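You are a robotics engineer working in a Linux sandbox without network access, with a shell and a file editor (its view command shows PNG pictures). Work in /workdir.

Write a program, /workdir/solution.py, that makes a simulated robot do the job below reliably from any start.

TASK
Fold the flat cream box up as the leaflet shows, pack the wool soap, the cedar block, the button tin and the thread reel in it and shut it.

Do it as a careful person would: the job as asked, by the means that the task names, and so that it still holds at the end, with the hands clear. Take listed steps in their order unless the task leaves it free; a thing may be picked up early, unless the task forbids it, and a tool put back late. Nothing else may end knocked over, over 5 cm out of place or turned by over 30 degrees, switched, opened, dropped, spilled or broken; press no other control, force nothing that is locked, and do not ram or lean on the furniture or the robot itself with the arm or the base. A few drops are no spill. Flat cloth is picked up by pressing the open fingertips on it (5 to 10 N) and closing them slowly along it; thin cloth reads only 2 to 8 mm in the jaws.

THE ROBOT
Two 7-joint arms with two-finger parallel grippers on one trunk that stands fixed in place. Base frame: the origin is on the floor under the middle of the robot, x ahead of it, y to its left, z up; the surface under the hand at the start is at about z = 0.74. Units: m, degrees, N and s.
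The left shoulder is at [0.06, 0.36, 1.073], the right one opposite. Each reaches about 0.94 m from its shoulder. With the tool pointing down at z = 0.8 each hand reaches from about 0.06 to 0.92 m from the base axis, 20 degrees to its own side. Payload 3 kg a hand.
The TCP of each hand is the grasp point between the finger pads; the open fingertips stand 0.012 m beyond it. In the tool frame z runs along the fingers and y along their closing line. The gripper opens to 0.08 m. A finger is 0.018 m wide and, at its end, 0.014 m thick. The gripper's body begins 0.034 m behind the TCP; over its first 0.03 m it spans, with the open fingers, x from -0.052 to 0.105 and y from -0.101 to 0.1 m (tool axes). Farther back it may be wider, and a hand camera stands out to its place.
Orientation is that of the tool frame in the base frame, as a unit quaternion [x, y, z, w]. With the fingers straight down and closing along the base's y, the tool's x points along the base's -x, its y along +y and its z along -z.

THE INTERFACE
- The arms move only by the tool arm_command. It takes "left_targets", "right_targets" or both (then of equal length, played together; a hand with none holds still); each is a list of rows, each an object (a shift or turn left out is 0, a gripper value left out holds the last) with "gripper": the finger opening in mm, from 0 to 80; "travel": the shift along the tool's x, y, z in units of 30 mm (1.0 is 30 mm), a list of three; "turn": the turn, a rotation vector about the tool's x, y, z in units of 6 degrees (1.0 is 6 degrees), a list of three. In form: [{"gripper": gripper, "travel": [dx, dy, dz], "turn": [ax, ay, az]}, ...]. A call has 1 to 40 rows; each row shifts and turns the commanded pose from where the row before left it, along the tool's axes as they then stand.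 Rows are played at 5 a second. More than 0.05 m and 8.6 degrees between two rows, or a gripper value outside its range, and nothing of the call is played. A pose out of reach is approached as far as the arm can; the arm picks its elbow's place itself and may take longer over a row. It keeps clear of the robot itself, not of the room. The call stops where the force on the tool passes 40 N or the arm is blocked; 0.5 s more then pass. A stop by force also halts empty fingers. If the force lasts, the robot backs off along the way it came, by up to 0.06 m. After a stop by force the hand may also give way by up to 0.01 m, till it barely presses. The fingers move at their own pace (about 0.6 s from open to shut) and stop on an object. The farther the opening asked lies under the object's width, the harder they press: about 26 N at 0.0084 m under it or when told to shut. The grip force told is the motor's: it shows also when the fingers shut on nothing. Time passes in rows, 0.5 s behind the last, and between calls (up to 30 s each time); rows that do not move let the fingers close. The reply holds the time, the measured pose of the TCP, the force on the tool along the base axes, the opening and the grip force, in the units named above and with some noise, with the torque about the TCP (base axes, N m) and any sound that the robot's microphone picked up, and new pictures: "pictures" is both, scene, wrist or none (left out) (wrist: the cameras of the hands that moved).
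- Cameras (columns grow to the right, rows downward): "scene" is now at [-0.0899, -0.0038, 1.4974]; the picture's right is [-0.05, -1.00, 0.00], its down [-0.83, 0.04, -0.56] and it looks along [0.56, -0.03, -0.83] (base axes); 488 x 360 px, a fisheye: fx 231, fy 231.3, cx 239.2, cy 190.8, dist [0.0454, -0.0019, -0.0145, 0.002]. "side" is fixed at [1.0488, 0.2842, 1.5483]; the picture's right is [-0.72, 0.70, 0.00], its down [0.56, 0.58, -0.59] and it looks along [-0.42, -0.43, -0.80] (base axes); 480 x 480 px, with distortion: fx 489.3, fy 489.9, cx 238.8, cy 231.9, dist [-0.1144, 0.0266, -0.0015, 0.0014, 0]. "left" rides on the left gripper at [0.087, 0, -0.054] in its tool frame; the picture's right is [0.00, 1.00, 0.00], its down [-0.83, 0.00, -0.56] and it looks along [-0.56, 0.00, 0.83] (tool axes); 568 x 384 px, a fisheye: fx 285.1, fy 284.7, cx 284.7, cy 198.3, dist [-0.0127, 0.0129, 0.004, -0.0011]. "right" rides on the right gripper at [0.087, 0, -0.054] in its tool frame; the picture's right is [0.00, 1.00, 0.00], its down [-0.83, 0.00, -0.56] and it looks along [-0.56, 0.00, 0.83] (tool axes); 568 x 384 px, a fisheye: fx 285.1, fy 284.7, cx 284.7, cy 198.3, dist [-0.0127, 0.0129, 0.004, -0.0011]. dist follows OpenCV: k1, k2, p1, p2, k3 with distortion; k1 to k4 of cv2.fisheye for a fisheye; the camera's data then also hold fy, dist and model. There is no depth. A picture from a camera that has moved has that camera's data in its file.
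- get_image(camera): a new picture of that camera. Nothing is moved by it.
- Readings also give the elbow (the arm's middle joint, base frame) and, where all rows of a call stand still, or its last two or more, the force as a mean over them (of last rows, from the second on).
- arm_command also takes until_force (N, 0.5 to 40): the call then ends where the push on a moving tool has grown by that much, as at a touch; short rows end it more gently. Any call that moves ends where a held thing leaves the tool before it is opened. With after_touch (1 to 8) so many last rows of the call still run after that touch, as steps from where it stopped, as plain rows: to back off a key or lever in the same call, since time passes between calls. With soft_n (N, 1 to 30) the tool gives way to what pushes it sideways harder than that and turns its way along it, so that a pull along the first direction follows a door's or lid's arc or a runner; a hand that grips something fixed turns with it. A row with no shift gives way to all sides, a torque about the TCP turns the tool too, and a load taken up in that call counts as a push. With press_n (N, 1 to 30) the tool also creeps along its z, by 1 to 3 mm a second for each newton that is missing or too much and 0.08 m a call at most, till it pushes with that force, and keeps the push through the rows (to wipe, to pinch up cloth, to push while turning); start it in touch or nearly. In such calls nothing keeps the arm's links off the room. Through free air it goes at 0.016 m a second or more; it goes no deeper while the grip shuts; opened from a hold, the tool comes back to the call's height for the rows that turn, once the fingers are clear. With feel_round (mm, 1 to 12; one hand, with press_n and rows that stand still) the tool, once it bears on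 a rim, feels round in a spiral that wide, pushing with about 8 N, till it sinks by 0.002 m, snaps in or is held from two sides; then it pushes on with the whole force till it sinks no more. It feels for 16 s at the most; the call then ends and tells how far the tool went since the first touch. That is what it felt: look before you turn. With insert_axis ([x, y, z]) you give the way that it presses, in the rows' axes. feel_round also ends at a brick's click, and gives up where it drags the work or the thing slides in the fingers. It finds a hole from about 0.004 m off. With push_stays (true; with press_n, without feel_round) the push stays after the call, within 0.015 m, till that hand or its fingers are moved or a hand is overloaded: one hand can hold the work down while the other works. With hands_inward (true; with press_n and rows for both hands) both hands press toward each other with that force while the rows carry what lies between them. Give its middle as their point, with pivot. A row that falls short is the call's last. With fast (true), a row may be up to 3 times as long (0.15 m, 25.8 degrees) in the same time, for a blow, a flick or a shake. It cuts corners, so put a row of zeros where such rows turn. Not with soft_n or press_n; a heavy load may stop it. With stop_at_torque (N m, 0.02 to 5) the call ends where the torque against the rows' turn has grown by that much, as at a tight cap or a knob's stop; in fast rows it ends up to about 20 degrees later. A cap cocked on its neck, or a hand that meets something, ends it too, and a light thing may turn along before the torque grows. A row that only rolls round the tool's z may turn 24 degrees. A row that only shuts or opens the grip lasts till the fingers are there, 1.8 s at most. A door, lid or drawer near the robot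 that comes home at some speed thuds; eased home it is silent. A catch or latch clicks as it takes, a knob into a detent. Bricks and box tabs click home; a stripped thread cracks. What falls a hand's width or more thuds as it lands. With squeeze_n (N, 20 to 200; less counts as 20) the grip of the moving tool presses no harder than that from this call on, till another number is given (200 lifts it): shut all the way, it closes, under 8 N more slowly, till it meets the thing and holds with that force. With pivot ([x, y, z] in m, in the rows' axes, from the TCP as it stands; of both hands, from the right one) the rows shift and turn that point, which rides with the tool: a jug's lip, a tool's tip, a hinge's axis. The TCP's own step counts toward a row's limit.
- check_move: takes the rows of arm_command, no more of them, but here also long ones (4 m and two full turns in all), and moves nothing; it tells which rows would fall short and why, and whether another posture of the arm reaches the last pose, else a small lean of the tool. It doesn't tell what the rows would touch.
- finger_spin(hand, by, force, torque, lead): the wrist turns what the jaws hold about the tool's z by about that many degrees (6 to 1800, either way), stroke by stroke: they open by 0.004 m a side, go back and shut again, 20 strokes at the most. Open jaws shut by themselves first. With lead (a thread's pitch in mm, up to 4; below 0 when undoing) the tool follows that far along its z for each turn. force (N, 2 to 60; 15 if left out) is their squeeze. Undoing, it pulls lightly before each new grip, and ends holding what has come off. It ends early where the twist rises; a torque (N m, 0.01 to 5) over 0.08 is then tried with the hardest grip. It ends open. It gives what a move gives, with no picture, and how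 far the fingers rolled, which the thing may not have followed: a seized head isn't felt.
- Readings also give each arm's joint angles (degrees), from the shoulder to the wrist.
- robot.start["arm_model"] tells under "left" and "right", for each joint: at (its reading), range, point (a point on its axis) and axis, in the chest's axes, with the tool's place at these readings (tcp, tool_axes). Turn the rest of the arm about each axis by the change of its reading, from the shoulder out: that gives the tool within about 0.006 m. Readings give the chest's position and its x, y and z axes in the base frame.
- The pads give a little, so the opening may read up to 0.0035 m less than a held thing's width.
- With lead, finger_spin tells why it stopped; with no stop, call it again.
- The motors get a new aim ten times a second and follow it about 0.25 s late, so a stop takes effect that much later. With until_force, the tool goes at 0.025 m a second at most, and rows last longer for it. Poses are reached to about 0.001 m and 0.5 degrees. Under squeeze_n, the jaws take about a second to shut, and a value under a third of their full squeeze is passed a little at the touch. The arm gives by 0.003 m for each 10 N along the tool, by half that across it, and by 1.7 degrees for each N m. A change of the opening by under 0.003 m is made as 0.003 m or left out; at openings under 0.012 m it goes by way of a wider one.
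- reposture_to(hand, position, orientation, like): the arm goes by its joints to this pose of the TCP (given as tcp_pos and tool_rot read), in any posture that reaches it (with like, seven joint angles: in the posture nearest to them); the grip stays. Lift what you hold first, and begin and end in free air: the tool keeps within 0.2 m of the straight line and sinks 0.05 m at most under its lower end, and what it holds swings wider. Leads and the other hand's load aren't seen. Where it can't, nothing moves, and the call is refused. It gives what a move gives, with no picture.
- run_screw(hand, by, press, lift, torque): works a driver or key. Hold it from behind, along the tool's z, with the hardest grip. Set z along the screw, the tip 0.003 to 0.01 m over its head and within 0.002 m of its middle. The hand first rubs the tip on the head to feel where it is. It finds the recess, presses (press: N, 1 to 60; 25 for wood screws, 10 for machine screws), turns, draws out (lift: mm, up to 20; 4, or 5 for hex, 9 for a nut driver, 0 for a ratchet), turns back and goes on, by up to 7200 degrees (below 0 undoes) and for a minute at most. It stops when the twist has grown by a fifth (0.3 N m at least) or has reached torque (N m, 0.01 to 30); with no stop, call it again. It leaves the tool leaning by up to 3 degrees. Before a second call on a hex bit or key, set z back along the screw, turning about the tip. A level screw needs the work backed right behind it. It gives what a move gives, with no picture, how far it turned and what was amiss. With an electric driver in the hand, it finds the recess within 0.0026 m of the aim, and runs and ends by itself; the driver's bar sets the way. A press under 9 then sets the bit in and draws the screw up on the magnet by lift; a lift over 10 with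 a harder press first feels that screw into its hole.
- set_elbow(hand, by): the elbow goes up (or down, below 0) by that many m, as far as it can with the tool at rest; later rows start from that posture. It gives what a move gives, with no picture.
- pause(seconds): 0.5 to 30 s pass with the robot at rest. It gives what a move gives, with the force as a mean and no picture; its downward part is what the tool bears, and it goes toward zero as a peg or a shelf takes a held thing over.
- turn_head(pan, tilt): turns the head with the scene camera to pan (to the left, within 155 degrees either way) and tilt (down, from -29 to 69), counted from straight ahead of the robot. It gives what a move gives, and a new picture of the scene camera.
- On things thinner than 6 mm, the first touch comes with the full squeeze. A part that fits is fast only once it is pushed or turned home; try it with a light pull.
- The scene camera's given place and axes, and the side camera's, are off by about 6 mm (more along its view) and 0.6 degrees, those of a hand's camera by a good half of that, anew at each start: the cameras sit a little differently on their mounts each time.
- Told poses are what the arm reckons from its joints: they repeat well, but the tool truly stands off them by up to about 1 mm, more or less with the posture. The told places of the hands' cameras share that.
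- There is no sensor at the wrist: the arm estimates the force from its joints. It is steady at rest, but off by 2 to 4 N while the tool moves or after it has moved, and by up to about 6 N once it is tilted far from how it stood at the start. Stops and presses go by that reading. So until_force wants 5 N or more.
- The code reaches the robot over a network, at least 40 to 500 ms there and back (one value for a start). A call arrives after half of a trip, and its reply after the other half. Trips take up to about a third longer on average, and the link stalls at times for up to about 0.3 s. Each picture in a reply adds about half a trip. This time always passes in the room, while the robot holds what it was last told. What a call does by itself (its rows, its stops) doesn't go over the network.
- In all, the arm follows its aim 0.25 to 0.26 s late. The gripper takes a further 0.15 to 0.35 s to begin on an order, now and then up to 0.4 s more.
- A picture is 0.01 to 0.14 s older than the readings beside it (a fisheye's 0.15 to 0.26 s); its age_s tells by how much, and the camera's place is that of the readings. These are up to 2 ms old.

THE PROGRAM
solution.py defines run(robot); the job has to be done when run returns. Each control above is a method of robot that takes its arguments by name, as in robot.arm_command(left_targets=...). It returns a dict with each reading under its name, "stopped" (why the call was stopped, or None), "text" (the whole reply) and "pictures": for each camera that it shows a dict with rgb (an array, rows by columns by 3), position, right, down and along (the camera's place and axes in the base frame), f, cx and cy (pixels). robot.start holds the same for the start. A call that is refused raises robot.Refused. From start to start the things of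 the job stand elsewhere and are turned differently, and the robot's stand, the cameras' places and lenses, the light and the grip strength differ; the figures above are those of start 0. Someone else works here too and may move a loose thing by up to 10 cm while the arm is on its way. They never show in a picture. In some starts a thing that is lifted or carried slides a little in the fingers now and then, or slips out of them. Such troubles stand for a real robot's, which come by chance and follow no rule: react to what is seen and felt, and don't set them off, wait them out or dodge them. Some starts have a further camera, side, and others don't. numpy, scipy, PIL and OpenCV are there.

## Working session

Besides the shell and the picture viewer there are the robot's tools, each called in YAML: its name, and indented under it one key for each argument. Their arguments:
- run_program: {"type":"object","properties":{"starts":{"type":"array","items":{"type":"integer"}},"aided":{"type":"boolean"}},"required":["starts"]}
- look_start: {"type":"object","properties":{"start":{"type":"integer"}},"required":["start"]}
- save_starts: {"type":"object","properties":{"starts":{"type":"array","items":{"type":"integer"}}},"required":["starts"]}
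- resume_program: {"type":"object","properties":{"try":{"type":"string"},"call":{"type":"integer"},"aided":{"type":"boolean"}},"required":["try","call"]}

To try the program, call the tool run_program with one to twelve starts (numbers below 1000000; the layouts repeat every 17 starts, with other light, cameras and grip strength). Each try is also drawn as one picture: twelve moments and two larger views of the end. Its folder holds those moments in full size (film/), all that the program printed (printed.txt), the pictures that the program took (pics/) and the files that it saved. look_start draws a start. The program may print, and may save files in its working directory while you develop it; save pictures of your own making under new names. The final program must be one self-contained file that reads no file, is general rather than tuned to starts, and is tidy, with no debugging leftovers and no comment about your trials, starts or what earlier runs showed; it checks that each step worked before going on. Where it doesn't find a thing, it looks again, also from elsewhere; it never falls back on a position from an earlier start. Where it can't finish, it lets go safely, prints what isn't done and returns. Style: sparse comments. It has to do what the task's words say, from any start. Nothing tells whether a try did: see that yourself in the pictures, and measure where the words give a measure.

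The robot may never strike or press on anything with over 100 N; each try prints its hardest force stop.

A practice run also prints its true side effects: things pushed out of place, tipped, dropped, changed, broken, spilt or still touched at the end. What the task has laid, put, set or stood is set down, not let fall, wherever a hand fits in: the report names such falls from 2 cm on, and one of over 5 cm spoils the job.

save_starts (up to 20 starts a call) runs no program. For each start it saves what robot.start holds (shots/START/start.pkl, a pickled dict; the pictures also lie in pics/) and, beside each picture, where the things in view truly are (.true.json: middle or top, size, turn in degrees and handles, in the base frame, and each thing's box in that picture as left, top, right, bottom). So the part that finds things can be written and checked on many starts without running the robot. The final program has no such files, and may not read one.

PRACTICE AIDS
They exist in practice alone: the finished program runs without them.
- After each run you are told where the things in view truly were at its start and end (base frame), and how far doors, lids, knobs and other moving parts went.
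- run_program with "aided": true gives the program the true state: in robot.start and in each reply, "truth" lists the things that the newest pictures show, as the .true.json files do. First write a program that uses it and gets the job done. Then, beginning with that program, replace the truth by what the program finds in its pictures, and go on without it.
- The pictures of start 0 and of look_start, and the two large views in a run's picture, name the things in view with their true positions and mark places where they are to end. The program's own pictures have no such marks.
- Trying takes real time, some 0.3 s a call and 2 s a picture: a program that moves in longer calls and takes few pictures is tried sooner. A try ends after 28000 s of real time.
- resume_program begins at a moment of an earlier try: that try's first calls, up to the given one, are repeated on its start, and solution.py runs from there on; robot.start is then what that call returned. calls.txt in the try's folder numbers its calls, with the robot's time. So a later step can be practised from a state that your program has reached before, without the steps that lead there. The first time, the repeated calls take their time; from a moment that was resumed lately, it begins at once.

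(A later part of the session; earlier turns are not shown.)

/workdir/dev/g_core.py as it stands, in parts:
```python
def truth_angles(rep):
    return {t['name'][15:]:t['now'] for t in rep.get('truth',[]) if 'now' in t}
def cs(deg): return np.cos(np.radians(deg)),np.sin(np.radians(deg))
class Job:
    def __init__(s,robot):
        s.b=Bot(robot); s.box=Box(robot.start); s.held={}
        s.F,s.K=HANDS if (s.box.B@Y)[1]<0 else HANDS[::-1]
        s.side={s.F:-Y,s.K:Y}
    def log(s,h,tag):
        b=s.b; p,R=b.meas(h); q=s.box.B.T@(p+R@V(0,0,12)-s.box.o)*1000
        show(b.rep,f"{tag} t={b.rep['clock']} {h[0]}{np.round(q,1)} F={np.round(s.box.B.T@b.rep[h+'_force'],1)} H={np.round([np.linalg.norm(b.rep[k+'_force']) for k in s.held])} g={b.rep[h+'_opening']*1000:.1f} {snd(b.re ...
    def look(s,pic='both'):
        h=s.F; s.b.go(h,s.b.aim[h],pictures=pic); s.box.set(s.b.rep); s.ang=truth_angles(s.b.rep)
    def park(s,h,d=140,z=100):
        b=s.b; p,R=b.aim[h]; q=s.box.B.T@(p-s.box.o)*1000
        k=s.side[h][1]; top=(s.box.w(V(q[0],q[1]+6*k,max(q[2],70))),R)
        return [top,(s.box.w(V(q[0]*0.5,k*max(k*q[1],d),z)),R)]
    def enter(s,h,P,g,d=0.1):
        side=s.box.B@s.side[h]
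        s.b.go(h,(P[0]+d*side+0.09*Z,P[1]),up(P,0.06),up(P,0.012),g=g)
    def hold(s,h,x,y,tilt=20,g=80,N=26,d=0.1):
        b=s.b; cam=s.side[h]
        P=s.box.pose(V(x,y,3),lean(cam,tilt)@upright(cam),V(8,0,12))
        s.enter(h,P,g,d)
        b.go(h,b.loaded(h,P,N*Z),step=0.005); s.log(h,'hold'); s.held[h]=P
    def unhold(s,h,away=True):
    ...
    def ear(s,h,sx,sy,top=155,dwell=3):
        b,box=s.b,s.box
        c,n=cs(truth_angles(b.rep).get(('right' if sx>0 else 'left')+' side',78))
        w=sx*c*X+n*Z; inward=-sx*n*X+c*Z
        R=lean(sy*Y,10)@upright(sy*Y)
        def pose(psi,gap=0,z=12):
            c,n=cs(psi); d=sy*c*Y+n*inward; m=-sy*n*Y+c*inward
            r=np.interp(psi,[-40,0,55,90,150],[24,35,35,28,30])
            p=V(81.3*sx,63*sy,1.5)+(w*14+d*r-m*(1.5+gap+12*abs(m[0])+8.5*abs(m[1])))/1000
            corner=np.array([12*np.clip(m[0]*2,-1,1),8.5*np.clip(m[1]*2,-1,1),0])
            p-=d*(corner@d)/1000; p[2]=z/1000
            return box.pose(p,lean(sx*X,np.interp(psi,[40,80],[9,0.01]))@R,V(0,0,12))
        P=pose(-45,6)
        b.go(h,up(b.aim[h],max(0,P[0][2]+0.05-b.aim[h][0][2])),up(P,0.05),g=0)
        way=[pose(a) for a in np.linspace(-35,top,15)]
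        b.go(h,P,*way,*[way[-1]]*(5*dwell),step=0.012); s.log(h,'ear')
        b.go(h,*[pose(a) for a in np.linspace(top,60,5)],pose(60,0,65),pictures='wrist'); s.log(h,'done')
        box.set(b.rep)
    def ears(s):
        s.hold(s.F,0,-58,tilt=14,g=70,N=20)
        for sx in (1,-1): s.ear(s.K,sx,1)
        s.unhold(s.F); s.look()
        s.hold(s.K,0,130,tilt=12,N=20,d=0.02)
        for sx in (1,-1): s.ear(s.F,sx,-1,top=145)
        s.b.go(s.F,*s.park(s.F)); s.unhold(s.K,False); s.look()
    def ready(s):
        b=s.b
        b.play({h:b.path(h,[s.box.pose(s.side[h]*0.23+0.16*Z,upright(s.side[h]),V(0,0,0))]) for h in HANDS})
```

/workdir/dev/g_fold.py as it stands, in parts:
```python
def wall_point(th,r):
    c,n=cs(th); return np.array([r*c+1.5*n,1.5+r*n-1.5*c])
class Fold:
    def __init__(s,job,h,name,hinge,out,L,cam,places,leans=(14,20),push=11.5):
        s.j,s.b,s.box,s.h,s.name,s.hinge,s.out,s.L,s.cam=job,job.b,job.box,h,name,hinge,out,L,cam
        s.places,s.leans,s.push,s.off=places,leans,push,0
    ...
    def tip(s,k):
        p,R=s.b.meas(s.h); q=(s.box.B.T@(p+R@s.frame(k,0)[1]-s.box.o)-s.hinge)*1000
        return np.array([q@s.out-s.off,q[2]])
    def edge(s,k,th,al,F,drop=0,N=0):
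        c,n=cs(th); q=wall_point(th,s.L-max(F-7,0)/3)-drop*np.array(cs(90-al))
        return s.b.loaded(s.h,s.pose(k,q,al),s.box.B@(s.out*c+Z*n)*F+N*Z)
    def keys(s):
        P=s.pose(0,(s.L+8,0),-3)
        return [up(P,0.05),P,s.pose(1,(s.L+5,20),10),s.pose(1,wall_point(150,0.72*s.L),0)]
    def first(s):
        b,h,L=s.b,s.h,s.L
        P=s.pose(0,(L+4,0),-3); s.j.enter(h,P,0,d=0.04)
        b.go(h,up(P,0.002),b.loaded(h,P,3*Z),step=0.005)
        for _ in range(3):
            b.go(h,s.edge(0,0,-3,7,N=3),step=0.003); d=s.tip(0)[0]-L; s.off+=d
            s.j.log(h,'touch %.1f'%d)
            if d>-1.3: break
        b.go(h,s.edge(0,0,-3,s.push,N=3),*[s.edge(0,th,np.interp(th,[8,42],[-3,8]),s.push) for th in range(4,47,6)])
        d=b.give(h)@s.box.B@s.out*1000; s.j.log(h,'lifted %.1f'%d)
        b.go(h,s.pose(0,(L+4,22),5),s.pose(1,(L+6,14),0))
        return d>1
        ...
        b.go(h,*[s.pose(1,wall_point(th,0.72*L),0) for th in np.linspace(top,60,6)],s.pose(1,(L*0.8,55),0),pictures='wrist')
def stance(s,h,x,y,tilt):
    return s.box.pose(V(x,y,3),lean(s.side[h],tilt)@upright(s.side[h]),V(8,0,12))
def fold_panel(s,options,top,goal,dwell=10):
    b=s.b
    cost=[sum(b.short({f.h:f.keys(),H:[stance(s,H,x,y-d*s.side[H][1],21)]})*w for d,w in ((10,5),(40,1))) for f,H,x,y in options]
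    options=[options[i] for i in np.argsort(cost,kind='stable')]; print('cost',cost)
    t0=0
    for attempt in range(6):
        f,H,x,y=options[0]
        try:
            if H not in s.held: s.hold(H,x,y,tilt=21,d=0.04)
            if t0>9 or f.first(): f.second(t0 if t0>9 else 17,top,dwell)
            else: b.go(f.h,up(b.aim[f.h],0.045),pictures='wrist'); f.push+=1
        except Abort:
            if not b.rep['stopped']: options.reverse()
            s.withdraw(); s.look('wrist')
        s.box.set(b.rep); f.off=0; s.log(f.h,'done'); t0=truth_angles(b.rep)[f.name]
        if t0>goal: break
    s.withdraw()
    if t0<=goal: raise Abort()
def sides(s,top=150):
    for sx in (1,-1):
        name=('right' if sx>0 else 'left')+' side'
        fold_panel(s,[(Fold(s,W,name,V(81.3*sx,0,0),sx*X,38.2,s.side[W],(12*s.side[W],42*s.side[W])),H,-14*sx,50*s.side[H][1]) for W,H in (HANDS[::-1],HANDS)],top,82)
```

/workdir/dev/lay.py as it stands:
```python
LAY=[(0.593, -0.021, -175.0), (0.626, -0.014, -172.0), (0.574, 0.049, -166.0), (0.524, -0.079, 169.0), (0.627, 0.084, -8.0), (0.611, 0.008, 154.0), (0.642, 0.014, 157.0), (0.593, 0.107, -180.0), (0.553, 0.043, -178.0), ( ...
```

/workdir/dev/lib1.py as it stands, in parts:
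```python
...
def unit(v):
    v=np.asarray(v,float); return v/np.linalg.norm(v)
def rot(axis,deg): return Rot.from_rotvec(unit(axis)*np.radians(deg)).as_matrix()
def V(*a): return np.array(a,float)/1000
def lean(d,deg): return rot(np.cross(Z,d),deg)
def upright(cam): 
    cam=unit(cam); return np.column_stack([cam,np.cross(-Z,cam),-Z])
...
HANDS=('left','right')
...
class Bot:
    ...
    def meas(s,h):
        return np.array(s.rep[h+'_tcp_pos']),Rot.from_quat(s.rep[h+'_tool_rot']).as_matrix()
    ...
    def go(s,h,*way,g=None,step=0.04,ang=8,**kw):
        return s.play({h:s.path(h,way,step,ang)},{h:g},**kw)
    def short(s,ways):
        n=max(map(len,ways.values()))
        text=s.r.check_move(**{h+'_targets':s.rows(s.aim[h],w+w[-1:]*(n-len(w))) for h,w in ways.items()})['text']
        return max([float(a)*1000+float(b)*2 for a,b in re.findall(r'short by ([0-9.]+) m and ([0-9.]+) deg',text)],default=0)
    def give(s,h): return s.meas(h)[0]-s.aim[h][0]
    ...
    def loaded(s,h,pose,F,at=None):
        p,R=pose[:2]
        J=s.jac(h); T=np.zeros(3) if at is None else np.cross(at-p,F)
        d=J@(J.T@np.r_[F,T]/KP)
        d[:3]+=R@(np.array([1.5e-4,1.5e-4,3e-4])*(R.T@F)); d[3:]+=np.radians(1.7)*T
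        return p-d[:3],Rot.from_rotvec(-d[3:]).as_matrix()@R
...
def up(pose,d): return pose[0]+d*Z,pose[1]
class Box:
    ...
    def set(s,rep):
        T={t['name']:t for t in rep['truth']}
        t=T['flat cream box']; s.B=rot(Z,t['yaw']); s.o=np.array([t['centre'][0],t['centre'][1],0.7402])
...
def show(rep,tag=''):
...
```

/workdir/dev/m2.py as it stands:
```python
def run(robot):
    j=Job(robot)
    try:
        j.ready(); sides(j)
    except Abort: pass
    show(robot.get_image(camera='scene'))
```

run_program:
  starts: [15,9,4]
  aided: true

```text
start 15: the program crashed; ended at 14 s after 11 calls; force stops 0; side effects: none; picture: runs/061_start15/film.png
truly, at the start (base frame, m): flat cream box middle [0.684, 0.075, 0.741], turned 160.0 degrees; wool soap middle [0.853, -0.043, 0.749], turned 25.0 degrees; flat cream box inside top [0.683, 0.074, 0.743], turned 160.0 degrees; cedar block middle [0.878, 0.155, 0.749], turned -126.0 degrees; button tin middle [0.482, 0.121, 0.749], turned -70.0 degrees; thread reel middle [0.478, -0.025, 0.75], turned 47.0 degrees; box leaflet middle [0.641, -0.35, 0.873], turned 168.0 degrees; flat cream box lid flap middle [0.601, -0.154, 0.741], turned to 0.0 degrees (shut 90.0, open 0.0); flat cream box lid middle [0.627, -0.082, 0.741], turned to -0.0 degrees (shut 90.0, open 0.0); flat cream box left lid wing middle [0.712, -0.115, 0.741], turned to 0.0 degrees (shut 90.0, open 0.0); flat cream box right lid wing middle [0.54, -0.053, 0.741], turned to 0.0 degrees (shut 90.0, open 0.0); flat cream box back wall middle [0.655, -0.006, 0.741], turned to -0.0 degrees (shut 90.0, open 0.0); flat cream box left back ear middle [0.75, -0.039, 0.741], turned to 0.0 degrees (shut 90.0, open 0.0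); flat cream box right back ear middle [0.56, 0.029, 0.741], turned to 0.0 degrees (shut 90.0, open 0.0); flat cream box right front ear middle [0.619, 0.192, 0.741], turned to -0.0 degrees (shut 90.0, open 0.0); flat cream box left side middle [0.779, 0.041, 0.741], turned to 0.0 degrees (shut 90.0, open 0.0)
truly, at the end (base frame, m): flat cream box middle [0.684, 0.075, 0.742], turned 160.0 degrees; wool soap middle [0.853, -0.043, 0.749], turned 25.0 degrees; flat cream box inside top [0.684, 0.074, 0.743], turned 160.0 degrees; cedar block middle [0.878, 0.155, 0.749], turned -126.0 degrees; button tin middle [0.482, 0.121, 0.749], turned -70.0 degrees; thread reel middle [0.478, -0.025, 0.75], turned 47.0 degrees; flat cream box inner wall middle [0.729, 0.199, 0.742], turned to -0.0 degrees (shut 90.0, open 0.0); flat cream box wall top middle [0.722, 0.178, 0.742], turned to -0.0 degrees (shut 90.0, open 0.0); flat cream box right lid wing middle [0.541, -0.053, 0.742], turned to 0.0 degrees (shut 90.0, open 0.0); flat cream box front wall middle [0.714, 0.156, 0.742], turned to 0.0 degrees (shut 90.0, open 0.0); flat cream box right back ear middle [0.56, 0.029, 0.742], turned to 0.0 degrees (shut 90.0, open 0.0); flat cream box lid middle [0.627, -0.082, 0.742], turned to -0.0 degrees (shut 90.0, open 0.0); flat cream box back wall middle [0.655, -0.006, 0.742], turned to -0.0 degrees (shut 90.0, open 0.0); flat cream box left front ear middle [0.809, 0.123, 0.742], turned to 0.0 degrees (shut 90.0, open 0.0); flat cream box right front ear middle [0.619, 0.192, 0.742], turned to 0.0 degrees (shut 90.0, open 0.0); flat cream box lid flap middle [0.601, -0.154, 0.741], turned to 0.0 degrees (shut 90.0, open 0.0)
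truly, parts that move: flat cream box lid flap turns from 90 (shut) to 0 (open) degrees: 0 at the start, 0 to 0 on the way, 0 at the end; flat cream box lid turns from 90 (shut) to 0 (open) degrees: -0 at the start, -0 to -0 on the way, -0 at the end; flat cream box left lid wing turns from 90 (shut) to 0 (open) degrees: 0 at the start, 0 to 0 on the way, 0 at the end; flat cream box right lid wing turns from 90 (shut) to 0 (open) degrees: 0 at the start, 0 to 0 on the way, 0 at the end; flat cream box back wall turns from 90 (shut) to 0 (open) degrees: -0 at the start, -0 to -0 on the way, -0 at the end; flat cream box left back ear turns from 90 (shut) to 0 (open) degrees: 0 at the start, 0 to 0 on the way, 0 at the end; flat cream box right back ear turns from 90 (shut) to 0 (open) degrees: 0 at the start, 0 to 0 on the way, 0 at the end; flat cream box right front ear turns from 90 (shut) to 0 (open) degrees: -0 at the start, -0 to -0 on the way, 0 at the end
Traceback (most recent call last):
  File "solution.py", line 263, in run
    j.ready(); sides(j)
               ~~~~~^^^
  File "solution.py", line 259, in sides
    fold_panel(s,[(Fold(s,W,name,V(81.3*sx,0,0),sx*X,38.2,s.side[W],(12*s.side[W],42*s.side[W])),H,-14*sx,50*s.side[H][1]) for W,H in (HANDS[::-1],HANDS)],top,82)
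    ~~~~~~~~~~^^^^^^^^^^^^^^^^^^^^^^^^^^^^^^^^^^^^^^^^^^^^^^^^^^^^^^^^^^^^^^^^^^^^^^^^^^^^^^^^^^^^^^^^^^^^^^^^^^^^^^^^^^^^^^^^^^^^^^^^^^^^^^^^^^^^^^^^^^^^^^^^^^^^
  File "solution.py", line 252, in fold_panel
    s.box.set(b.rep); f.off=0; s.log(f.h,'done'); t0=truth_angles(b.rep)[f.name]
                                                     ~~~~~~~~~~~~~~~~~~~^^^^^^^^
KeyError: 'right side'

start 9: the program ran to its end; ended at 88 s after 40 calls; force stops 0; side effects: none; picture: runs/061_start9/film.png
truly, at the start (base frame, m): flat cream box middle [0.631, -0.127, 0.741], turned 159.0 degrees; wool soap middle [0.77, -0.28, 0.749], turned 99.0 degrees; flat cream box inside top [0.631, -0.128, 0.743], turned 159.0 degrees; cedar block middle [0.855, -0.137, 0.749], turned 16.0 degrees; button tin middle [0.407, -0.063, 0.749], turned 78.0 degrees; thread reel middle [0.393, -0.203, 0.75], turned 90.0 degrees; box leaflet middle [0.619, -0.488, 0.873], turned -172.0 degrees; flat cream box lid flap middle [0.545, -0.355, 0.741], turned to 0.0 degrees (shut 90.0, open 0.0); flat cream box lid middle [0.572, -0.283, 0.741], turned to -0.0 degrees (shut 90.0, open 0.0); flat cream box right lid wing middle [0.486, -0.253, 0.741], turned to 0.0 degrees (shut 90.0, open 0.0); flat cream box right front ear middle [0.568, -0.009, 0.741], turned to -0.0 degrees (shut 90.0, open 0.0); flat cream box left lid wing middle [0.657, -0.318, 0.741], turned to 0.0 degrees (shut 90.0, open 0.0); flat cream box inner wall middle [0.678, -0.003, 0.741], turned to 0.0 degrees (shut 90.0, open 0.0); flat cream box back wall middle [0.601, -0.207, 0.741], turned to -0.0 degrees (shut 90.0, open 0.0); flat cream box wall top middle [0.67, -0.024, 0.741], turned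 to -0.0 degrees (shut 90.0, open 0.0); flat cream box right back ear middle [0.507, -0.171, 0.741], turned to 0.0 degrees (shut 90.0, open 0.0)
truly, at the end (base frame, m): flat cream box middle [0.634, -0.127, 0.742], turned 160.0 degrees; wool soap middle [0.77, -0.28, 0.749], turned 99.0 degrees; flat cream box inside top [0.633, -0.129, 0.743], turned 160.0 degrees; cedar block middle [0.855, -0.137, 0.749], turned 16.0 degrees; button tin middle [0.407, -0.063, 0.749], turned 78.0 degrees; thread reel middle [0.393, -0.203, 0.75], turned 90.0 degrees; flat cream box left back ear middle [0.682, -0.237, 0.761], turned to -0.5 degrees (shut 90.0, open 0.0); flat cream box inner wall middle [0.68, -0.004, 0.742], turned to -0.0 degrees (shut 90.0, open 0.0); flat cream box wall top middle [0.672, -0.025, 0.742], turned to -0.0 degrees (shut 90.0, open 0.0); flat cream box left lid wing middle [0.66, -0.318, 0.742], turned to 0.0 degrees (shut 90.0, open 0.0); flat cream box front wall middle [0.664, -0.047, 0.742], turned to 0.0 degrees (shut 90.0, open 0.0); flat cream box lid middle [0.575, -0.284, 0.742], turned to 0.0 degrees (shut 90.0, open 0.0); flat cream box right front ear middle [0.583, -0.016, 0.761], turned to -7.7 degrees (shut 90.0, open 0.0); flat cream box back wall middle [0.604, -0.208, 0.742], turned to -0.0 degrees (shut 90.0, open 0.0); flat cream box left front ear middle [0.743, -0.075, 0.761], turned to -0.5 degrees (shut 90.0, open 0.0); flat cream box lid flap middle [0.548, -0.356, 0.741], turned to -0.0 degrees (shut 90.0, open 0.0)
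truly, parts that move: flat cream box lid flap turns from 90 (shut) to 0 (open) degrees: 0 at the start, 0 to 0 on the way, -0 at the end; flat cream box lid turns from 90 (shut) to 0 (open) degrees: -0 at the start, -0 to -0 on the way, 0 at the end; flat cream box right lid wing turns from 90 (shut) to 0 (open) degrees: 0 at the start, 0 to 0 on the way, 0 at the end; flat cream box right front ear turns from 90 (shut) to 0 (open) degrees: -0 at the start, -20.2 to -0 on the way, -7.7 at the end; flat cream box left lid wing turns from 90 (shut) to 0 (open) degrees: 0 at the start, 0 to 0 on the way, 0 at the end; flat cream box inner wall turns from 90 (shut) to 0 (open) degrees: 0 at the start, 0 to 0 on the way, -0 at the end; flat cream box back wall turns from 90 (shut) to 0 (open) degrees: -0 at the start, -0 to -0 on the way, -0 at the end; flat cream box wall top turns from 90 (shut) to 0 (open) degrees: -0 at the start, -0 to -0 on the way, -0 at the end

start 4: the program crashed; ended at 23 s after 15 calls; force stops 0; side effects: none; picture: runs/061_start4/film.png
truly, at the start (base frame, m): flat cream box middle [0.627, 0.084, 0.741], turned -8.0 degrees; wool soap middle [0.792, -0.119, 0.749], turned 122.0 degrees; flat cream box inside top [0.628, 0.086, 0.743], turned -8.0 degrees; cedar block middle [0.829, 0.187, 0.749], turned -78.0 degrees; button tin middle [0.454, 0.202, 0.749], turned -39.0 degrees; thread reel middle [0.449, 0.06, 0.75], turned -165.0 degrees; flat cream box lid flap middle [0.663, 0.325, 0.741], turned to -0.0 degrees (shut 90.0, open 0.0); flat cream box left lid wing middle [0.562, 0.265, 0.741], turned to 0.0 degrees (shut 90.0, open 0.0); flat cream box lid middle [0.652, 0.249, 0.741], turned to -0.0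 degrees (shut 90.0, open 0.0); flat cream box left back ear middle [0.54, 0.183, 0.741], turned to 0.0 degrees (shut 90.0, open 0.0); flat cream box right lid wing middle [0.743, 0.238, 0.741], turned to 0.0 degrees (shut 90.0, open 0.0); flat cream box back wall middle [0.64, 0.169, 0.741], turned to -0.0 degrees (shut 90.0, open 0.0); flat cream box inner wall middle [0.608, -0.046, 0.741], turned to 0.0 degrees (shut 90.0, open 0.0); box leaflet middle [0.708, -0.378, 0.873], turned 167.0 degrees; flat cream box wall top middle [0.611, -0.024, 0.741], turned to 0.0 degrees (shut 90.0, open 0.0); flat cream box front wall middle [0.615, -0.001, 0.741], turned to -0.0 degrees (shut 90.0, open 0.0)
truly, at the end (base frame, m): flat cream box middle [0.627, 0.084, 0.742], turned -9.0 degrees; wool soap middle [0.792, -0.119, 0.749], turned 122.0 degrees; flat cream box inside top [0.628, 0.085, 0.743], turned -9.0 degrees; cedar block middle [0.829, 0.187, 0.749], turned -78.0 degrees; button tin middle [0.454, 0.202, 0.749], turned -39.0 degrees; thread reel middle [0.449, 0.06, 0.75], turned -165.0 degrees; flat cream box lid middle [0.653, 0.249, 0.742], turned to -0.0 degrees (shut 90.0, open 0.0); flat cream box right front ear middle [0.713, -0.018, 0.747], turned to -0.0 degrees (shut 90.0, open 0.0); flat cream box back wall middle [0.64, 0.169, 0.742], turned to 0.0 degrees (shut 90.0, open 0.0); flat cream box inner wall middle [0.607, -0.047, 0.742], turned to -0.0 degrees (shut 90.0, open 0.0); flat cream box wall top middle [0.611, -0.024, 0.742], turned to -0.0 degrees (shut 90.0, open 0.0); flat cream box front wall middle [0.614, -0.002, 0.742], turned to 0.0 degrees (shut 90.0, open 0.0); flat cream box left lid wing middle [0.563, 0.265, 0.742], turned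 to 0.0 degrees (shut 90.0, open 0.0); flat cream box lid flap middle [0.665, 0.325, 0.741], turned to -0.0 degrees (shut 90.0, open 0.0); flat cream box right lid wing middle [0.744, 0.237, 0.742], turned to 0.0 degrees (shut 90.0, open 0.0); flat cream box left back ear middle [0.541, 0.183, 0.742], turned to 0.0 degrees (shut 90.0, open 0.0)
truly, parts that move: flat cream box lid flap turns from 90 (shut) to 0 (open) degrees: -0 at the start, -0 to -0 on the way, -0 at the end; flat cream box left lid wing turns from 90 (shut) to 0 (open) degrees: 0 at the start, 0 to 0 on the way, 0 at the end; flat cream box lid turns from 90 (shut) to 0 (open) degrees: -0 at the start, -0 to -0 on the way, -0 at the end; flat cream box left back ear turns from 90 (shut) to 0 (open) degrees: 0 at the start, 0 to 0 on the way, 0 at the end; flat cream box right lid wing turns from 90 (shut) to 0 (open) degrees: 0 at the start, 0 to 0 on the way, 0 at the end; flat cream box back wall turns from 90 (shut) to 0 (open) degrees: -0 at the start, -0 to -0 on the way, 0 at the end; flat cream box inner wall turns from 90 (shut) to 0 (open) degrees: 0 at the start, 0 to 0 on the way, -0 at the end; flat cream box wall top turns from 90 (shut) to 0 (open) degrees: 0 at the start, 0 to 0 on the way, -0 at the end
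Traceback (most recent call last):
  File "solution.py", line 263, in run
    j.ready(); sides(j)
               ~~~~~^^^
  File "solution.py", line 259, in sides
    fold_panel(s,[(Fold(s,W,name,V(81.3*sx,0,0),sx*X,38.2,s.side[W],(12*s.side[W],42*s.side[W])),H,-14*sx,50*s.side[H][1]) for W,H in (HANDS[::-1],HANDS)],top,82)
    ~~~~~~~~~~^^^^^^^^^^^^^^^^^^^^^^^^^^^^^^^^^^^^^^^^^^^^^^^^^^^^^^^^^^^^^^^^^^^^^^^^^^^^^^^^^^^^^^^^^^^^^^^^^^^^^^^^^^^^^^^^^^^^^^^^^^^^^^^^^^^^^^^^^^^^^^^^^^^^
  File "solution.py", line 252, in fold_panel
    s.box.set(b.rep); f.off=0; s.log(f.h,'done'); t0=truth_angles(b.rep)[f.name]
                                                     ~~~~~~~~~~~~~~~~~~~^^^^^^^^
KeyError: 'right side'
```

```bash
cd /workdir; dev/lgs 160 | grep -v '^hold' | sed 's/ g=0.0//; s/t=[0-9.]* //'
```

```text
== 061_start4
cost [0, 0]
touch 1.4 r[133.5  -4.6   2.5] F=[ 9.2  1.9 -0.5] H=[26.]  | 0.628, 0.084 -9.0
lifted 4.0 r[123.   -5.3  25.3] F=[ 6.9 -1.8 -0.5] H=[26.]  | 0.627, 0.084 -9.0, Rside=41.1
STOP  ['right hand out of reach, approached as far as the arm can: row 1 (row 1: the arm is stretched; short by 0.005 m and 1.0 degrees)']
done r[  68.1 -135.7   88. ] F=[-0.8  0.3 -0.1]  | 0.627, 0.084 -9.0
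== 061_start9
cost [0, 15.0]
touch 0.3 r[132.5   4.1   3.1] F=[6.4 0.9 4.4] H=[23.]  | 0.632, -0.127 159.0
lifted -0.5 r[118.4   3.9  24.5] F=[0.3 1.  1.8] H=[19.]  | 0.635, -0.128 160.0, Rside=5.7
done r[143.2  32.3  61.8] F=[-0.3  0.8  0.6] H=[19.]  | 0.635, -0.128 160.0, Rside=5.7
touch 1.7 r[133.9   3.7   2.9] F=[8.9 0.7 5.3] H=[19.]  | 0.634, -0.128 160.0, Rside=5.5
lifted 2.4 r[122.3   4.2  23. ] F=[6.8 2.9 0. ] H=[19.]  | 0.636, -0.128 160.0, Rside=41.8
over [-1.3  1.7] r[71.5 33.5 20.9] F=[4.5 2.7 9.4] H=[19.]  | 0.636, -0.128 160.0, Rbe=-20.2, Rfe=-20.2, Rside=143.0
done r[125.5  35.4  57.1] F=[-1.4  0.8  0.6] H=[19.]  | 0.635, -0.127 160.0, Rbe=-7.7, Rfe=-7.7, Rside=84.9
cost [0, 462.0]
touch 0.6 r[-132.7    3.5    3.1] F=[-6.3  0.5  2.1] H=[23.]  | 0.634, -0.127 160.0, Rbe=-7.7, Rfe=-7.7, Rside=84.9
lifted 4.0 r[-122.     4.8   25.6] F=[-8.9  2.1  1.9] H=[24.]  | 0.633, -0.127 160.0, Lside=40.5, Rbe=-7.7, Rfe=-7.7, Rside=84.9
over [0.5 2.3] r[-72.1  31.9  21.6] F=[-3.   1.3  9.4] H=[22.]  | 0.634, -0.127 159.0, Lbe=-13.0, Lfe=-13.0, Lside=140.4, Rfe=-7.7, Rside=84.9
done r[-127.2   32.8   59.2] F=[ 1.2  0.9 -0.5] H=[22.]  | 0.634, -0.127 160.0, Lside=83.3, Rbe=-7.7, Rfe=-7.7, Rside=84.9
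 | 0.634, -0.127 160.0, Rfe=-7.7
== 061_start15
cost [0, 0]
STOP  ['right hand out of reach, approached as far as the arm can: row 8 (row 8: the arm would meet the other arm; short by 0.02 m and 0.0 degrees)']
done r[ 68.8 136.9  88.2] F=[-0.3  0.3  0.9]  | 0.684, 0.075 160.0
```

```bash
cd /workdir/dev; python3 - <<'EOF'
s=open('g_fold.py').read()
s=s.replace("q=wall_point(th,s.L-max(F-7,0)/3)-drop","q=wall_point(th,s.L)-drop")
a=s.index("        for _ in range(3):"); b=s.index("        d=b.give(h)")
s=s[:a]+'''        for F in (7,s.push,s.push,s.push):
            b.go(h,s.edge(0,0,-3,F,N=3),step=0.003); d=s.tip(0)[0]-L; s.off+=d
            if F>7 and d>-0.8: break
        s.j.log(h,'touch %.1f %.1f'%(s.off,d))
        b.go(h,*[s.edge(0,th,np.interp(th,[8,42],[-3,8]),s.push) for th in range(4,47,6)])
'''+s[b:]
s=s.replace("s.pose(1,(s.L+5,20),10)","s.pose(0,(s.L+4,22),6),s.pose(1,(s.L+2,20),10)").replace("[up(P,0.05),P,","[P,")
s=s.replace("""    cost=[sum(b.short({f.h:f.keys(),H:[stance(s,H,x,y-d*s.side[H][1],21)]})*w for d,w in ((10,5),(40,1))) for f,H,x,y in options]
    options=[options[i] for i in np.argsort(cost,kind='stable')]; print('cost',cost)""",
"""    room=[min(leeway({f.h:P,H:stance(s,H,x,y,21)}) for P in f.keys()) for f,H,x,y in options]
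    options=[options[i] for i in np.argsort(room)[::-1]]; print('room',np.round(room,3))""")
s=s.replace("s.hold(H,x,y,tilt=21,d=0.04)","s.hold(H,x,y,tilt=21,d=0.04,N=27,side=-4.5*f.out)")
s=s.replace("f.off=0; s.log(f.h,'done'); t0=truth_angles(b.rep)[f.name]","f.off=0; s.log(f.h,'done'); t0=s.angle(f.name)")
s=s.replace("def stance(","""SHOULDER={'left':np.array([0.06,0.36,1.073]),'right':np.array([0.06,-0.36,1.073])}
def leeway(poses):
    wrist={h:P[0]-0.207*P[1][:,2] for h,P in poses.items()}; room=[]
    for h,P in poses.items():
        d=SHOULDER[h]-wrist[h]; z=P[1][:,2]
        room.append(0.712-np.linalg.norm(d-0.088*unit(d-d@z*z)))
        for k in set(poses)-{h}:
            v=(wrist[k]-wrist[h])[:2]; t=np.clip(v@d[:2]/(d[:2]@d[:2]),0,1)
            room.append(np.linalg.norm(v-t*d[:2])-0.16)
    return min(room)
def stance(""")
s=s.replace("top=150","top=156").replace("push=11.5","push=12")
open('g_fold.py','w').write(s)
s=open('g_core.py').read()
s=s.replace("N=26,d=0.1):","N=26,d=0.1,side=np.zeros(3)):").replace("b.go(h,b.loaded(h,P,N*Z),step=0.005);","b.go(h,b.loaded(h,P,N*Z),b.loaded(h,P,N*Z+s.box.B@side),step=0.005);")
s=s.replace("    def park(","""    def angle(s,name):
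        for cam in (None,'scene','side','left','right'):
            try: rep=s.b.rep if cam is None else s.b.r.get_image(camera=cam)
            except s.b.r.Refused: continue
            s.ang.update(truth_angles(rep))
            if name in truth_angles(rep): break
        else: print('not seen',name)
        return s.ang.get(name,0)
    def park(""").replace("s.held={}\n        s.F","s.held={}; s.ang={}\n        s.F").replace("s.ang=truth_angles(s.b.rep)","s.ang.update(truth_angles(s.b.rep))")
open('g_core.py','w').write(s)
EOF
cat > /tmp/t.py <<'EOF'
exec(open('/workdir/dev/lib1.py').read()); exec(open('/workdir/dev/g_core.py').read()); exec(open('/workdir/dev/g_fold.py').read()); exec(open('/workdir/dev/lay.py').read())
print=builtins.print
class J: pass
for i,(x,y,yaw) in enumerate(LAY):
    s=J(); s.b=None; s.box=Box.__new__(Box); s.box.o=np.array([x,y,0.7402]); s.box.B=rot(Z,yaw)
    F,K=HANDS if (s.box.B@Y)[1]<0 else HANDS[::-1]; s.side={F:-Y,K:Y}; out=[]
    for sx in (1,-1):
        o=[(Fold(s,W,'',V(81.3*sx,0,0),sx*X,38.2,s.side[W],(12*s.side[W],42*s.side[W])),H,-14*sx,50*s.side[H][1]) for W,H in (HANDS[::-1],HANDS)]
        out.append([round(1000*min(leeway({f.h:P,H:stance(s,H,x_,y_,21)}) for P in f.keys())) for f,H,x_,y_ in o])
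    for sx in (1,-1):
        o=[(Fold(s,K,'',V(76.8*sx,0,0),sx*X,30.2,Y,(187*Y,200*Y)),F,-14*sx,128),(Fold(s,F,'',V(76.8*sx,0,0),sx*X,30.2,-Y,(160*Y,152*Y),(8,8)),K,-14*sx,215)]
        out.append([round(1000*min(leeway({f.h:P,H:stance(s,H,x_,y_,21)}) for P in f.keys())) for f,H,x_,y_ in o])
    print(i,out)
EOF
python3 /tmp/t.py; ./mk lib1.py g_core.py g_fold.py m2.py
```

```text
0 [[66, 52], [37, 39], [59, -10], [26, -67]]
1 [[67, 46], [-2, 19], [54, -17], [21, -90]]
2 [[68, 47], [7, 68], [59, -15], [22, -12]]
3 [[59, 66], [66, 39], [58, 10], [42, -49]]
4 [[-11, 17], [34, 69], [7, -130], [10, -37]]
5 [[6, 69], [69, -28], [37, 18], [59, -40]]
6 [[11, 69], [39, -49], [39, 18], [58, -65]]
7 [[47, 67], [-11, 51], [57, 16], [49, 3]]
8 [[60, 64], [50, 61], [59, 10], [41, 2]]
9 [[41, 67], [67, -96], [2, 14], [27, -152]]
10 [[46, 67], [66, -63], [25, 13], [46, -128]]
11 [[69, 15], [17, 69], [59, -61], [-13, -33]]
12 [[67, 54], [57, 49], [59, -10], [27, -58]]
13 [[66, 46], [-38, -5], [38, -14], [-9, -108]]
14 [[53, 65], [65, -30], [45, 10], [42, -107]]
15 [[1, 69], [-29, -63], [34, 18], [58, -69]]
16 [[62, 61], [56, 63], [59, 5], [38, -29]]
```

```bash
cd /workdir/dev; python3 - <<'EOF'
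s=open('g_core.py').read()
s=s.replace("c,n=cs(truth_angles(b.rep).get(('right' if sx>0 else 'left')+' side',78))","c,n=cs(s.ang.get(('right' if sx>0 else 'left')+' side',84))")
s=s.replace("def pose(psi,gap=0,z=12):","def pose(psi,gap=0,z=None):\n            z=np.interp(psi,[40,115],[8,15]) if z is None else z")
s=s.replace("""        box.set(b.rep)
    def ears""","""        box.set(b.rep); s.ang.update(truth_angles(b.rep))
    def straighten(s,h,sx):
        b,box=s.b,s.box; cam=s.side[h]; R=lean(cam,10)@upright(cam); pt=V(8,-12.8*np.sign(upright(cam)[:,1]@X)*sx,12)
        pose=lambda x,z:box.pose(V(x*sx,35*cam[1],z),lean(sx*X,-0.01)@R,pt)
        b.go(h,pose(97,60),pose(97,29),pose(86,29),pose(81,29),pose(81,29),step=0.012); s.log(h,'upright')
        b.go(h,pose(92,29),pose(92,60),step=0.012,pictures='wrist'); s.log(h,'done')
    def ears""")
s=s.replace("for sx in (1,-1): s.ear(s.F,sx,-1,top=145)","for sx in (1,-1): s.ear(s.F,sx,-1); s.straighten(s.F,sx)")
open('g_core.py','w').write(s)
s=open('g_fold.py').read()
s=s.replace("top=156","top=160")
open('g_fold.py','w').write(s)
EOF
cat > m.py <<'EOF'
def run(robot):
    j=Job(robot)
    try:
        j.ready(); sides(j); j.ears()
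    except Abort: pass
    show(robot.get_image(camera='side'))
EOF
./mk lib1.py g_core.py g_fold.py m.py
```

```text
(no output)
```

run_program:
  starts: [0]
  aided: true

```text
start 0: the program ran to its end; ended at 158 s after 61 calls; force stops 0; side effects: none; picture: runs/062_start0/film.png
truly, at the start (base frame, m): flat cream box middle [0.593, -0.021, 0.741], turned -175.0 degrees; wool soap middle [0.826, 0.025, 0.749], turned -48.0 degrees; flat cream box inside top [0.593, -0.022, 0.743], turned -175.0 degrees; cedar block middle [0.783, -0.215, 0.749], turned -140.0 degrees; button tin middle [0.395, -0.03, 0.749], turned 49.0 degrees; thread reel middle [0.446, -0.148, 0.75], turned 32.0 degrees; flat cream box right lid wing middle [0.518, -0.198, 0.741], turned to 0.0 degrees (shut 90.0, open 0.0); flat cream box lid flap middle [0.615, -0.264, 0.741], turned to 0.0 degrees (shut 90.0, open 0.0); box leaflet middle [0.661, -0.431, 0.873], turned -180.0 degrees; flat cream box lid middle [0.608, -0.187, 0.741], turned to -0.0 degrees (shut 90.0, open 0.0); flat cream box right back ear middle [0.501, -0.115, 0.741], turned to 0.0 degrees (shut 90.0, open 0.0); flat cream box back wall middle [0.601, -0.107, 0.741], turned to -0.0 degrees (shut 90.0, open 0.0); flat cream box inner wall middle [0.581, 0.11, 0.741], turned to 0.0 degrees (shut 90.0, open 0.0); flat cream box left lid wing middle [0.7, -0.182, 0.741], turned to 0.0 degrees (shut 90.0, open 0.0); flat cream box right side middle [0.492, -0.03, 0.741], turned to 0.0 degrees (shut 90.0, open 0.0); flat cream box wall top middle [0.583, 0.088, 0.741], turned to -0.0 degrees (shut 90.0, open 0.0)
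truly, at the end (base frame, m): flat cream box middle [0.597, -0.021, 0.742], turned -174.0 degrees; wool soap middle [0.826, 0.025, 0.749], turned -48.0 degrees; flat cream box inside top [0.597, -0.023, 0.743], turned -174.0 degrees; cedar block middle [0.783, -0.215, 0.749], turned -140.0 degrees; button tin middle [0.395, -0.03, 0.749], turned 49.0 degrees; thread reel middle [0.446, -0.148, 0.75], turned 32.0 degrees; flat cream box back wall middle [0.606, -0.107, 0.742], turned to -0.0 degrees (shut 90.0, open 0.0); flat cream box lid middle [0.614, -0.188, 0.741], turned to 0.0 degrees (shut 90.0, open 0.0); flat cream box left back ear middle [0.663, -0.079, 0.762], turned to 87.9 degrees (shut 90.0, open 0.0); flat cream box right back ear middle [0.545, -0.091, 0.761], turned to 88.5 degrees (shut 90.0, open 0.0); flat cream box left front ear middle [0.649, 0.048, 0.762], turned to 88.5 degrees (shut 90.0, open 0.0); flat cream box inner wall middle [0.584, 0.11, 0.742], turned to -0.0 degrees (shut 90.0, open 0.0); flat cream box wall top middle [0.586, 0.087, 0.742], turned to -0.0 degrees (shut 90.0, open 0.0); flat cream box front wall middle [0.588, 0.065, 0.742], turned to 0.0 degrees (shut 90.0, open 0.0); flat cream box left lid wing middle [0.705, -0.181, 0.742], turned to 0.1 degrees (shut 90.0, open 0.0); flat cream box right lid wing middle [0.523, -0.199, 0.742], turned to 0.0 degrees (shut 90.0, open 0.0)
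truly, parts that move: flat cream box right lid wing turns from 90 (shut) to 0 (open) degrees: 0 at the start, 0 to 0 on the way, 0 at the end; flat cream box lid flap turns from 90 (shut) to 0 (open) degrees: 0 at the start, 0 to 0 on the way, 0 at the end; flat cream box lid turns from 90 (shut) to 0 (open) degrees: -0 at the start, -0 to -0 on the way, 0 at the end; flat cream box right back ear turns from 90 (shut) to 0 (open) degrees: 0 at the start, -51.6 to 156.1 on the way, 88.5 at the end; flat cream box back wall turns from 90 (shut) to 0 (open) degrees: -0 at the start, -0 to -0 on the way, -0 at the end; flat cream box inner wall turns from 90 (shut) to 0 (open) degrees: 0 at the start, 0 to 0 on the way, -0 at the end; flat cream box left lid wing turns from 90 (shut) to 0 (open) degrees: 0 at the start, 0 to 0.1 on the way, 0.1 at the end; flat cream box right side turns from 90 (shut) to 0 (open) degrees: 0 at the start, 0 to 152.3 on the way, 90.4 at the end
```

```bash
cd /workdir; dev/lgs 190 | grep -v '^hold' | sed 's/ g=0.0//; s/t=[0-9.]* //'
```

```text
== 062_start0
room [0.066 0.052]
touch 0.3 -0.2 r[132.5   4.7   2.9] F=[6.4 0.5 6.2] H=[26.]  | 0.593, -0.021 -175.0
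lifted 0.6 r[120.7   4.7  26.1] F=[-0.4 -0.1  0.2] H=[25.]  | 0.595, -0.021 -175.0
done r[141.6  34.6  61.5] F=[0.5 0.7 0.7] H=[24.]  | 0.595, -0.021 -175.0
touch 0.7 -0.1 r[132.9   4.    2.9] F=[ 9.9 -2.1  4.9] H=[24.]  | 0.595, -0.021 -175.0
lifted 3.4 r[123.8   4.5  24.4] F=[8.7 0.2 2.2] H=[24.]  | 0.596, -0.021 -174.0, Rside=37.8
over [-1.7  2.3] r[67.8 33.9 17.2] F=[ 0.9 -0.9 12.1] H=[24.]  | 0.596, -0.021 -174.0, Rbe=-51.6, Rfe=-51.6, Rside=152.3
done r[126.8  32.8  57.5] F=[-1.8 -1.   1. ] H=[24.]  | 0.596, -0.021 -174.0, Rbe=-25.1, Rfe=-25.1, Rside=90.0
room [0.032 0.039]
touch 0.9 -0.1 l[-133.1   -4.8    2.9] F=[-7.5  0.1  5.1] H=[23.]  | 0.596, -0.021 -174.0, Rbe=-25.1, Rfe=-25.1, Rside=89.9
lifted 3.7 l[-123.    -5.5   25.7] F=[-9.3 -0.4  3.3] H=[23.]  | 0.596, -0.02 -174.0, Lside=40.9, Rbe=-25.1, Rfe=-25.1, Rside=89.9
over [1.5 3.5] l[-71.2 -33.7  18.6] F=[-3.3 -0.6 14.2] H=[22.]  | 0.596, -0.02 -174.0, Lbe=-27.9, Lfe=-27.9, Lside=146.4, Rbe=-25.1, Rside=89.9
done l[-126.2  -34.2   57.1] F=[-0.2  0.8 -1. ] H=[22.]  | 0.596, -0.02 -174.0, Lbe=-12.9, Lfe=-12.8, Lside=86.9, Rbe=-25.1, Rfe=-25.1, Rside=89.9
ear r[54.7 43.8 15.4] F=[-1.3 -0.7  1.4] H=[18.]  | 0.596, -0.021 -174.0, Lfe=-12.8, Lside=86.9, Rbe=156.1, Rfe=-25.1, Rside=83.5
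done r[64.8 89.7 64.9] F=[ 0.9 -0.9  0.7] H=[18.]  | 0.596, -0.021 -174.0, Lfe=-12.8, Lside=86.9, Rbe=88.6, Rfe=-25.1, Rside=83.1
ear r[-55.2  43.6  15.1] F=[1.6 0.6 1.1] H=[17.]  | 0.597, -0.021 -174.0, Lbe=155.0, Lfe=-12.8, Lside=83.8, Rbe=88.6, Rfe=-25.1, Rside=83.1
done r[-64.9  89.2  64.7] F=[-2.2 -1.9  0.5] H=[17.]  | 0.597, -0.021 -174.0, Lbe=87.9, Lfe=-12.8, Lside=82.8, Rfe=-25.1, Rside=83.1
ear l[ 56.8 -44.4  15.2] F=[-0.1  1.8  0.9] H=[19.]  | 0.597, -0.021 -174.0, Lbe=87.9, Rbe=88.5, Rfe=156.6, Rside=82.4
done l[ 66.1 -90.3  63.9] F=[ 0.3  1.2 -0.5] H=[19.]  | 0.597, -0.021 -174.0, Lbe=87.9, Rbe=88.5, Rfe=88.9
upright l[ 94.4 -27.9  29.8] F=[ 5.4 -1.5  0.9] H=[18.]  | 0.597, -0.021 -174.0, Lbe=87.9, Rbe=88.5, Rfe=88.9, Rside=92.3
done l[104.5 -28.4  60.3] F=[ 1.2  0.4 -0.1] H=[18.]  | 0.597, -0.021 -174.0, Lbe=87.9, Rbe=88.5, Rfe=88.9, Rside=90.4
ear l[-56.8 -44.2  14.2] F=[2.6 0.9 1.6] H=[18.]  | 0.597, -0.021 -174.0, Lbe=87.9, Lfe=156.2, Lside=81.1, Rbe=88.5
done l[-66.3 -90.4  64.1] F=[ 0.8  1.6 -0.6] H=[18.]  | 0.597, -0.021 -174.0, Lbe=87.9, Lfe=88.5, Rbe=88.5
upright l[-94.7 -27.5  30.1] F=[-3.2  0.9  0.9] H=[19.]  | 0.597, -0.021 -174.0, Lbe=87.9, Lfe=88.5, Lside=92.3, Rbe=88.5
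done l[-105.3  -27.6   60.7] F=[-0.3  1.1 -0.5] H=[18.]  | 0.597, -0.021 -174.0, Lbe=87.9, Lfe=88.5, Lside=87.3, Rbe=88.5
 | 0.597, -0.021 -174.0, Lbe=87.9, Lfe=88.5, Rbe=88.5
```

```bash
cd /workdir/dev; cat > g_front.py <<'EOF'
def chain(f,t,i,r):
    p=np.array([-66,1.5])
    for a,l in ((f,39.4),(f+t,7),(f+t+i,r)):
        c,n=cs(a); p=p+l*np.array([-c,n])
    return p-1.5*np.array([n,c])
class Front:
    L=81.8; G=44; T=12.8
    def __init__(s,j):
        s.j,s.b,s.box,s.h=j,j.b,j.box,j.F; s.off=0
        s.R0=upright(X*np.sign((s.box.B@X)[0])*-1); s.sg=np.sign(s.R0[1,1])
    def pose(s,y,z,al=0,g=None):
        g=s.G if g is None else g
        return s.box.pose(V(0,y-s.off,z),lean(-Y,al)@s.R0,V(0,(s.T+g/2)*s.sg,12))+(g,)
    def tip(s):
        p,R=s.b.meas(s.h); g=s.b.rep[s.h+'_opening']*1000
        return (s.box.B.T@(p+R@V(0,(s.T+g/2)*s.sg,12)-s.box.o)*1000)[1:]+(s.off,0)
    def edge(s,th,al,F,N=0,drop=0):
        c,n=cs(th); x,z=wall_point(th,s.L)
        return s.b.loaded(s.h,s.pose(-66-x,z-drop,al),s.box.B@(-Y*c+Z*n)*F+N*Z)
    def log(s,t): s.j.log(s.h,t+' %s ff=%.0f'%(np.round(s.tip(),1),s.b.rep[s.h+'_finger_force']))
    def lift(s):
        b,h=s.b,s.h; Fr=7
        P=s.pose(-152,0,-3); s.j.enter(h,P,s.G,d=0.02)
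        b.go(h,up(P,0.002),b.loaded(h,P,3*Z),step=0.005)
        for k in range(3):
            b.go(h,s.edge(0,-3,Fr,N=3),step=0.003); d=-66-s.L-s.tip()[0]; s.off+=d
            if d>-0.8: break
        s.log('touch %.1f'%s.off)
        b.go(h,*[s.edge(th,np.interp(th,[5,40],[-3,10]),np.interp(th,[20,45],[Fr,5])) for th in range(4,45,5)]); s.log('lifted')
        b.go(h,s.pose(-152,40,3),s.pose(-156,12,0),pictures='wrist'); s.log('rest')
    def rise(s):
        b,h=s.b,s.h
        s.box.set(b.rep); A=truth_angles(b.rep); E=chain(A['front wall'],A['wall top'],A['inner wall'],35.6)
        th0=np.degrees(np.arctan2(E[1],-66-E[0])); m=5; r=35.6-m
        b.go(h,s.pose(E[0]-4,E[1]-m,0),*[s.edge(th,0,5,drop=m) for th in np.linspace(th0,27,4)],step=0.008); s.log('again')
        b.go(h,*[s.pose(*(chain(*q,35.6)-(-0.7,m)),0) for q in ((19,24,12),(21,38,12),(25,53,12))],step=0.005); s.log('bent')
        W=[((34,54,12,r),0),((44,55,12,r),3),((54,55,12,r),6),((62,56,12,r),6),((70,58,12,r),5),((75,62,12,r),4)]
        b.go(h,*[s.pose(*chain(*q),al) for q,al in W],step=0.005,pictures='wrist'); s.log('over')
        j=s.j; P=j.held.pop(j.K); b.go(j.K,up(P,0.004),(P[0]+s.box.B@V(0,35,8),P[1]),(P[0]+s.box.B@V(0,70,70),P[1]),step=0.02); s.log('alone')
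    def roll(s):
        b,h=s.b,s.h; r=30.6
        for q,g in [((78,72,12),44),((80,80,14),38),((82,84,20),35),((83,86,30),35),((84,88,40),31),((86,88,50),26),((88,89,62),21),((89,90,74),15)]:
            y,z=chain(*q,r) if sum(q)<=180 else chain(*q,r-s.T)+(s.T,0)
            b.go(h,s.pose(y,z,0,g),step=0.004,pictures='wrist' if q[2] in (20,50,74) else 'none'); s.log(str(q)+str(np.round([y,z],1)))
        for py,z,g in [(-56,20,11),(-57.5,20,7),(-59,20,3)]:
            b.go(h,s.pose(py+s.T,z,0,g),step=0.004); s.log(str((py,z,g)))
        b.go(h,s.pose(-48+s.T,20,0,30)); b.go(h,s.pose(-48+s.T,70,0,30),step=0.01,pictures='both'); s.log('left')
def front(j):
    j.hold(j.K,0,52,tilt=24,g=0,N=24,d=0.02)
    f=Front(j); f.lift(); f.rise(); f.roll()
EOF
cat > m3.py <<'EOF'
def run(robot):
    j=Job(robot)
    try: front(j)
    except Abort: pass
    show(robot.get_image(camera='side'))
EOF
./mk lib1.py g_core.py g_fold.py g_front.py m3.py; tail -3 ../runs/062_start0/calls.txt
```

```text
59 156.3 s arm_command
60 157.1 s arm_command
61 157.4 s get_image
```

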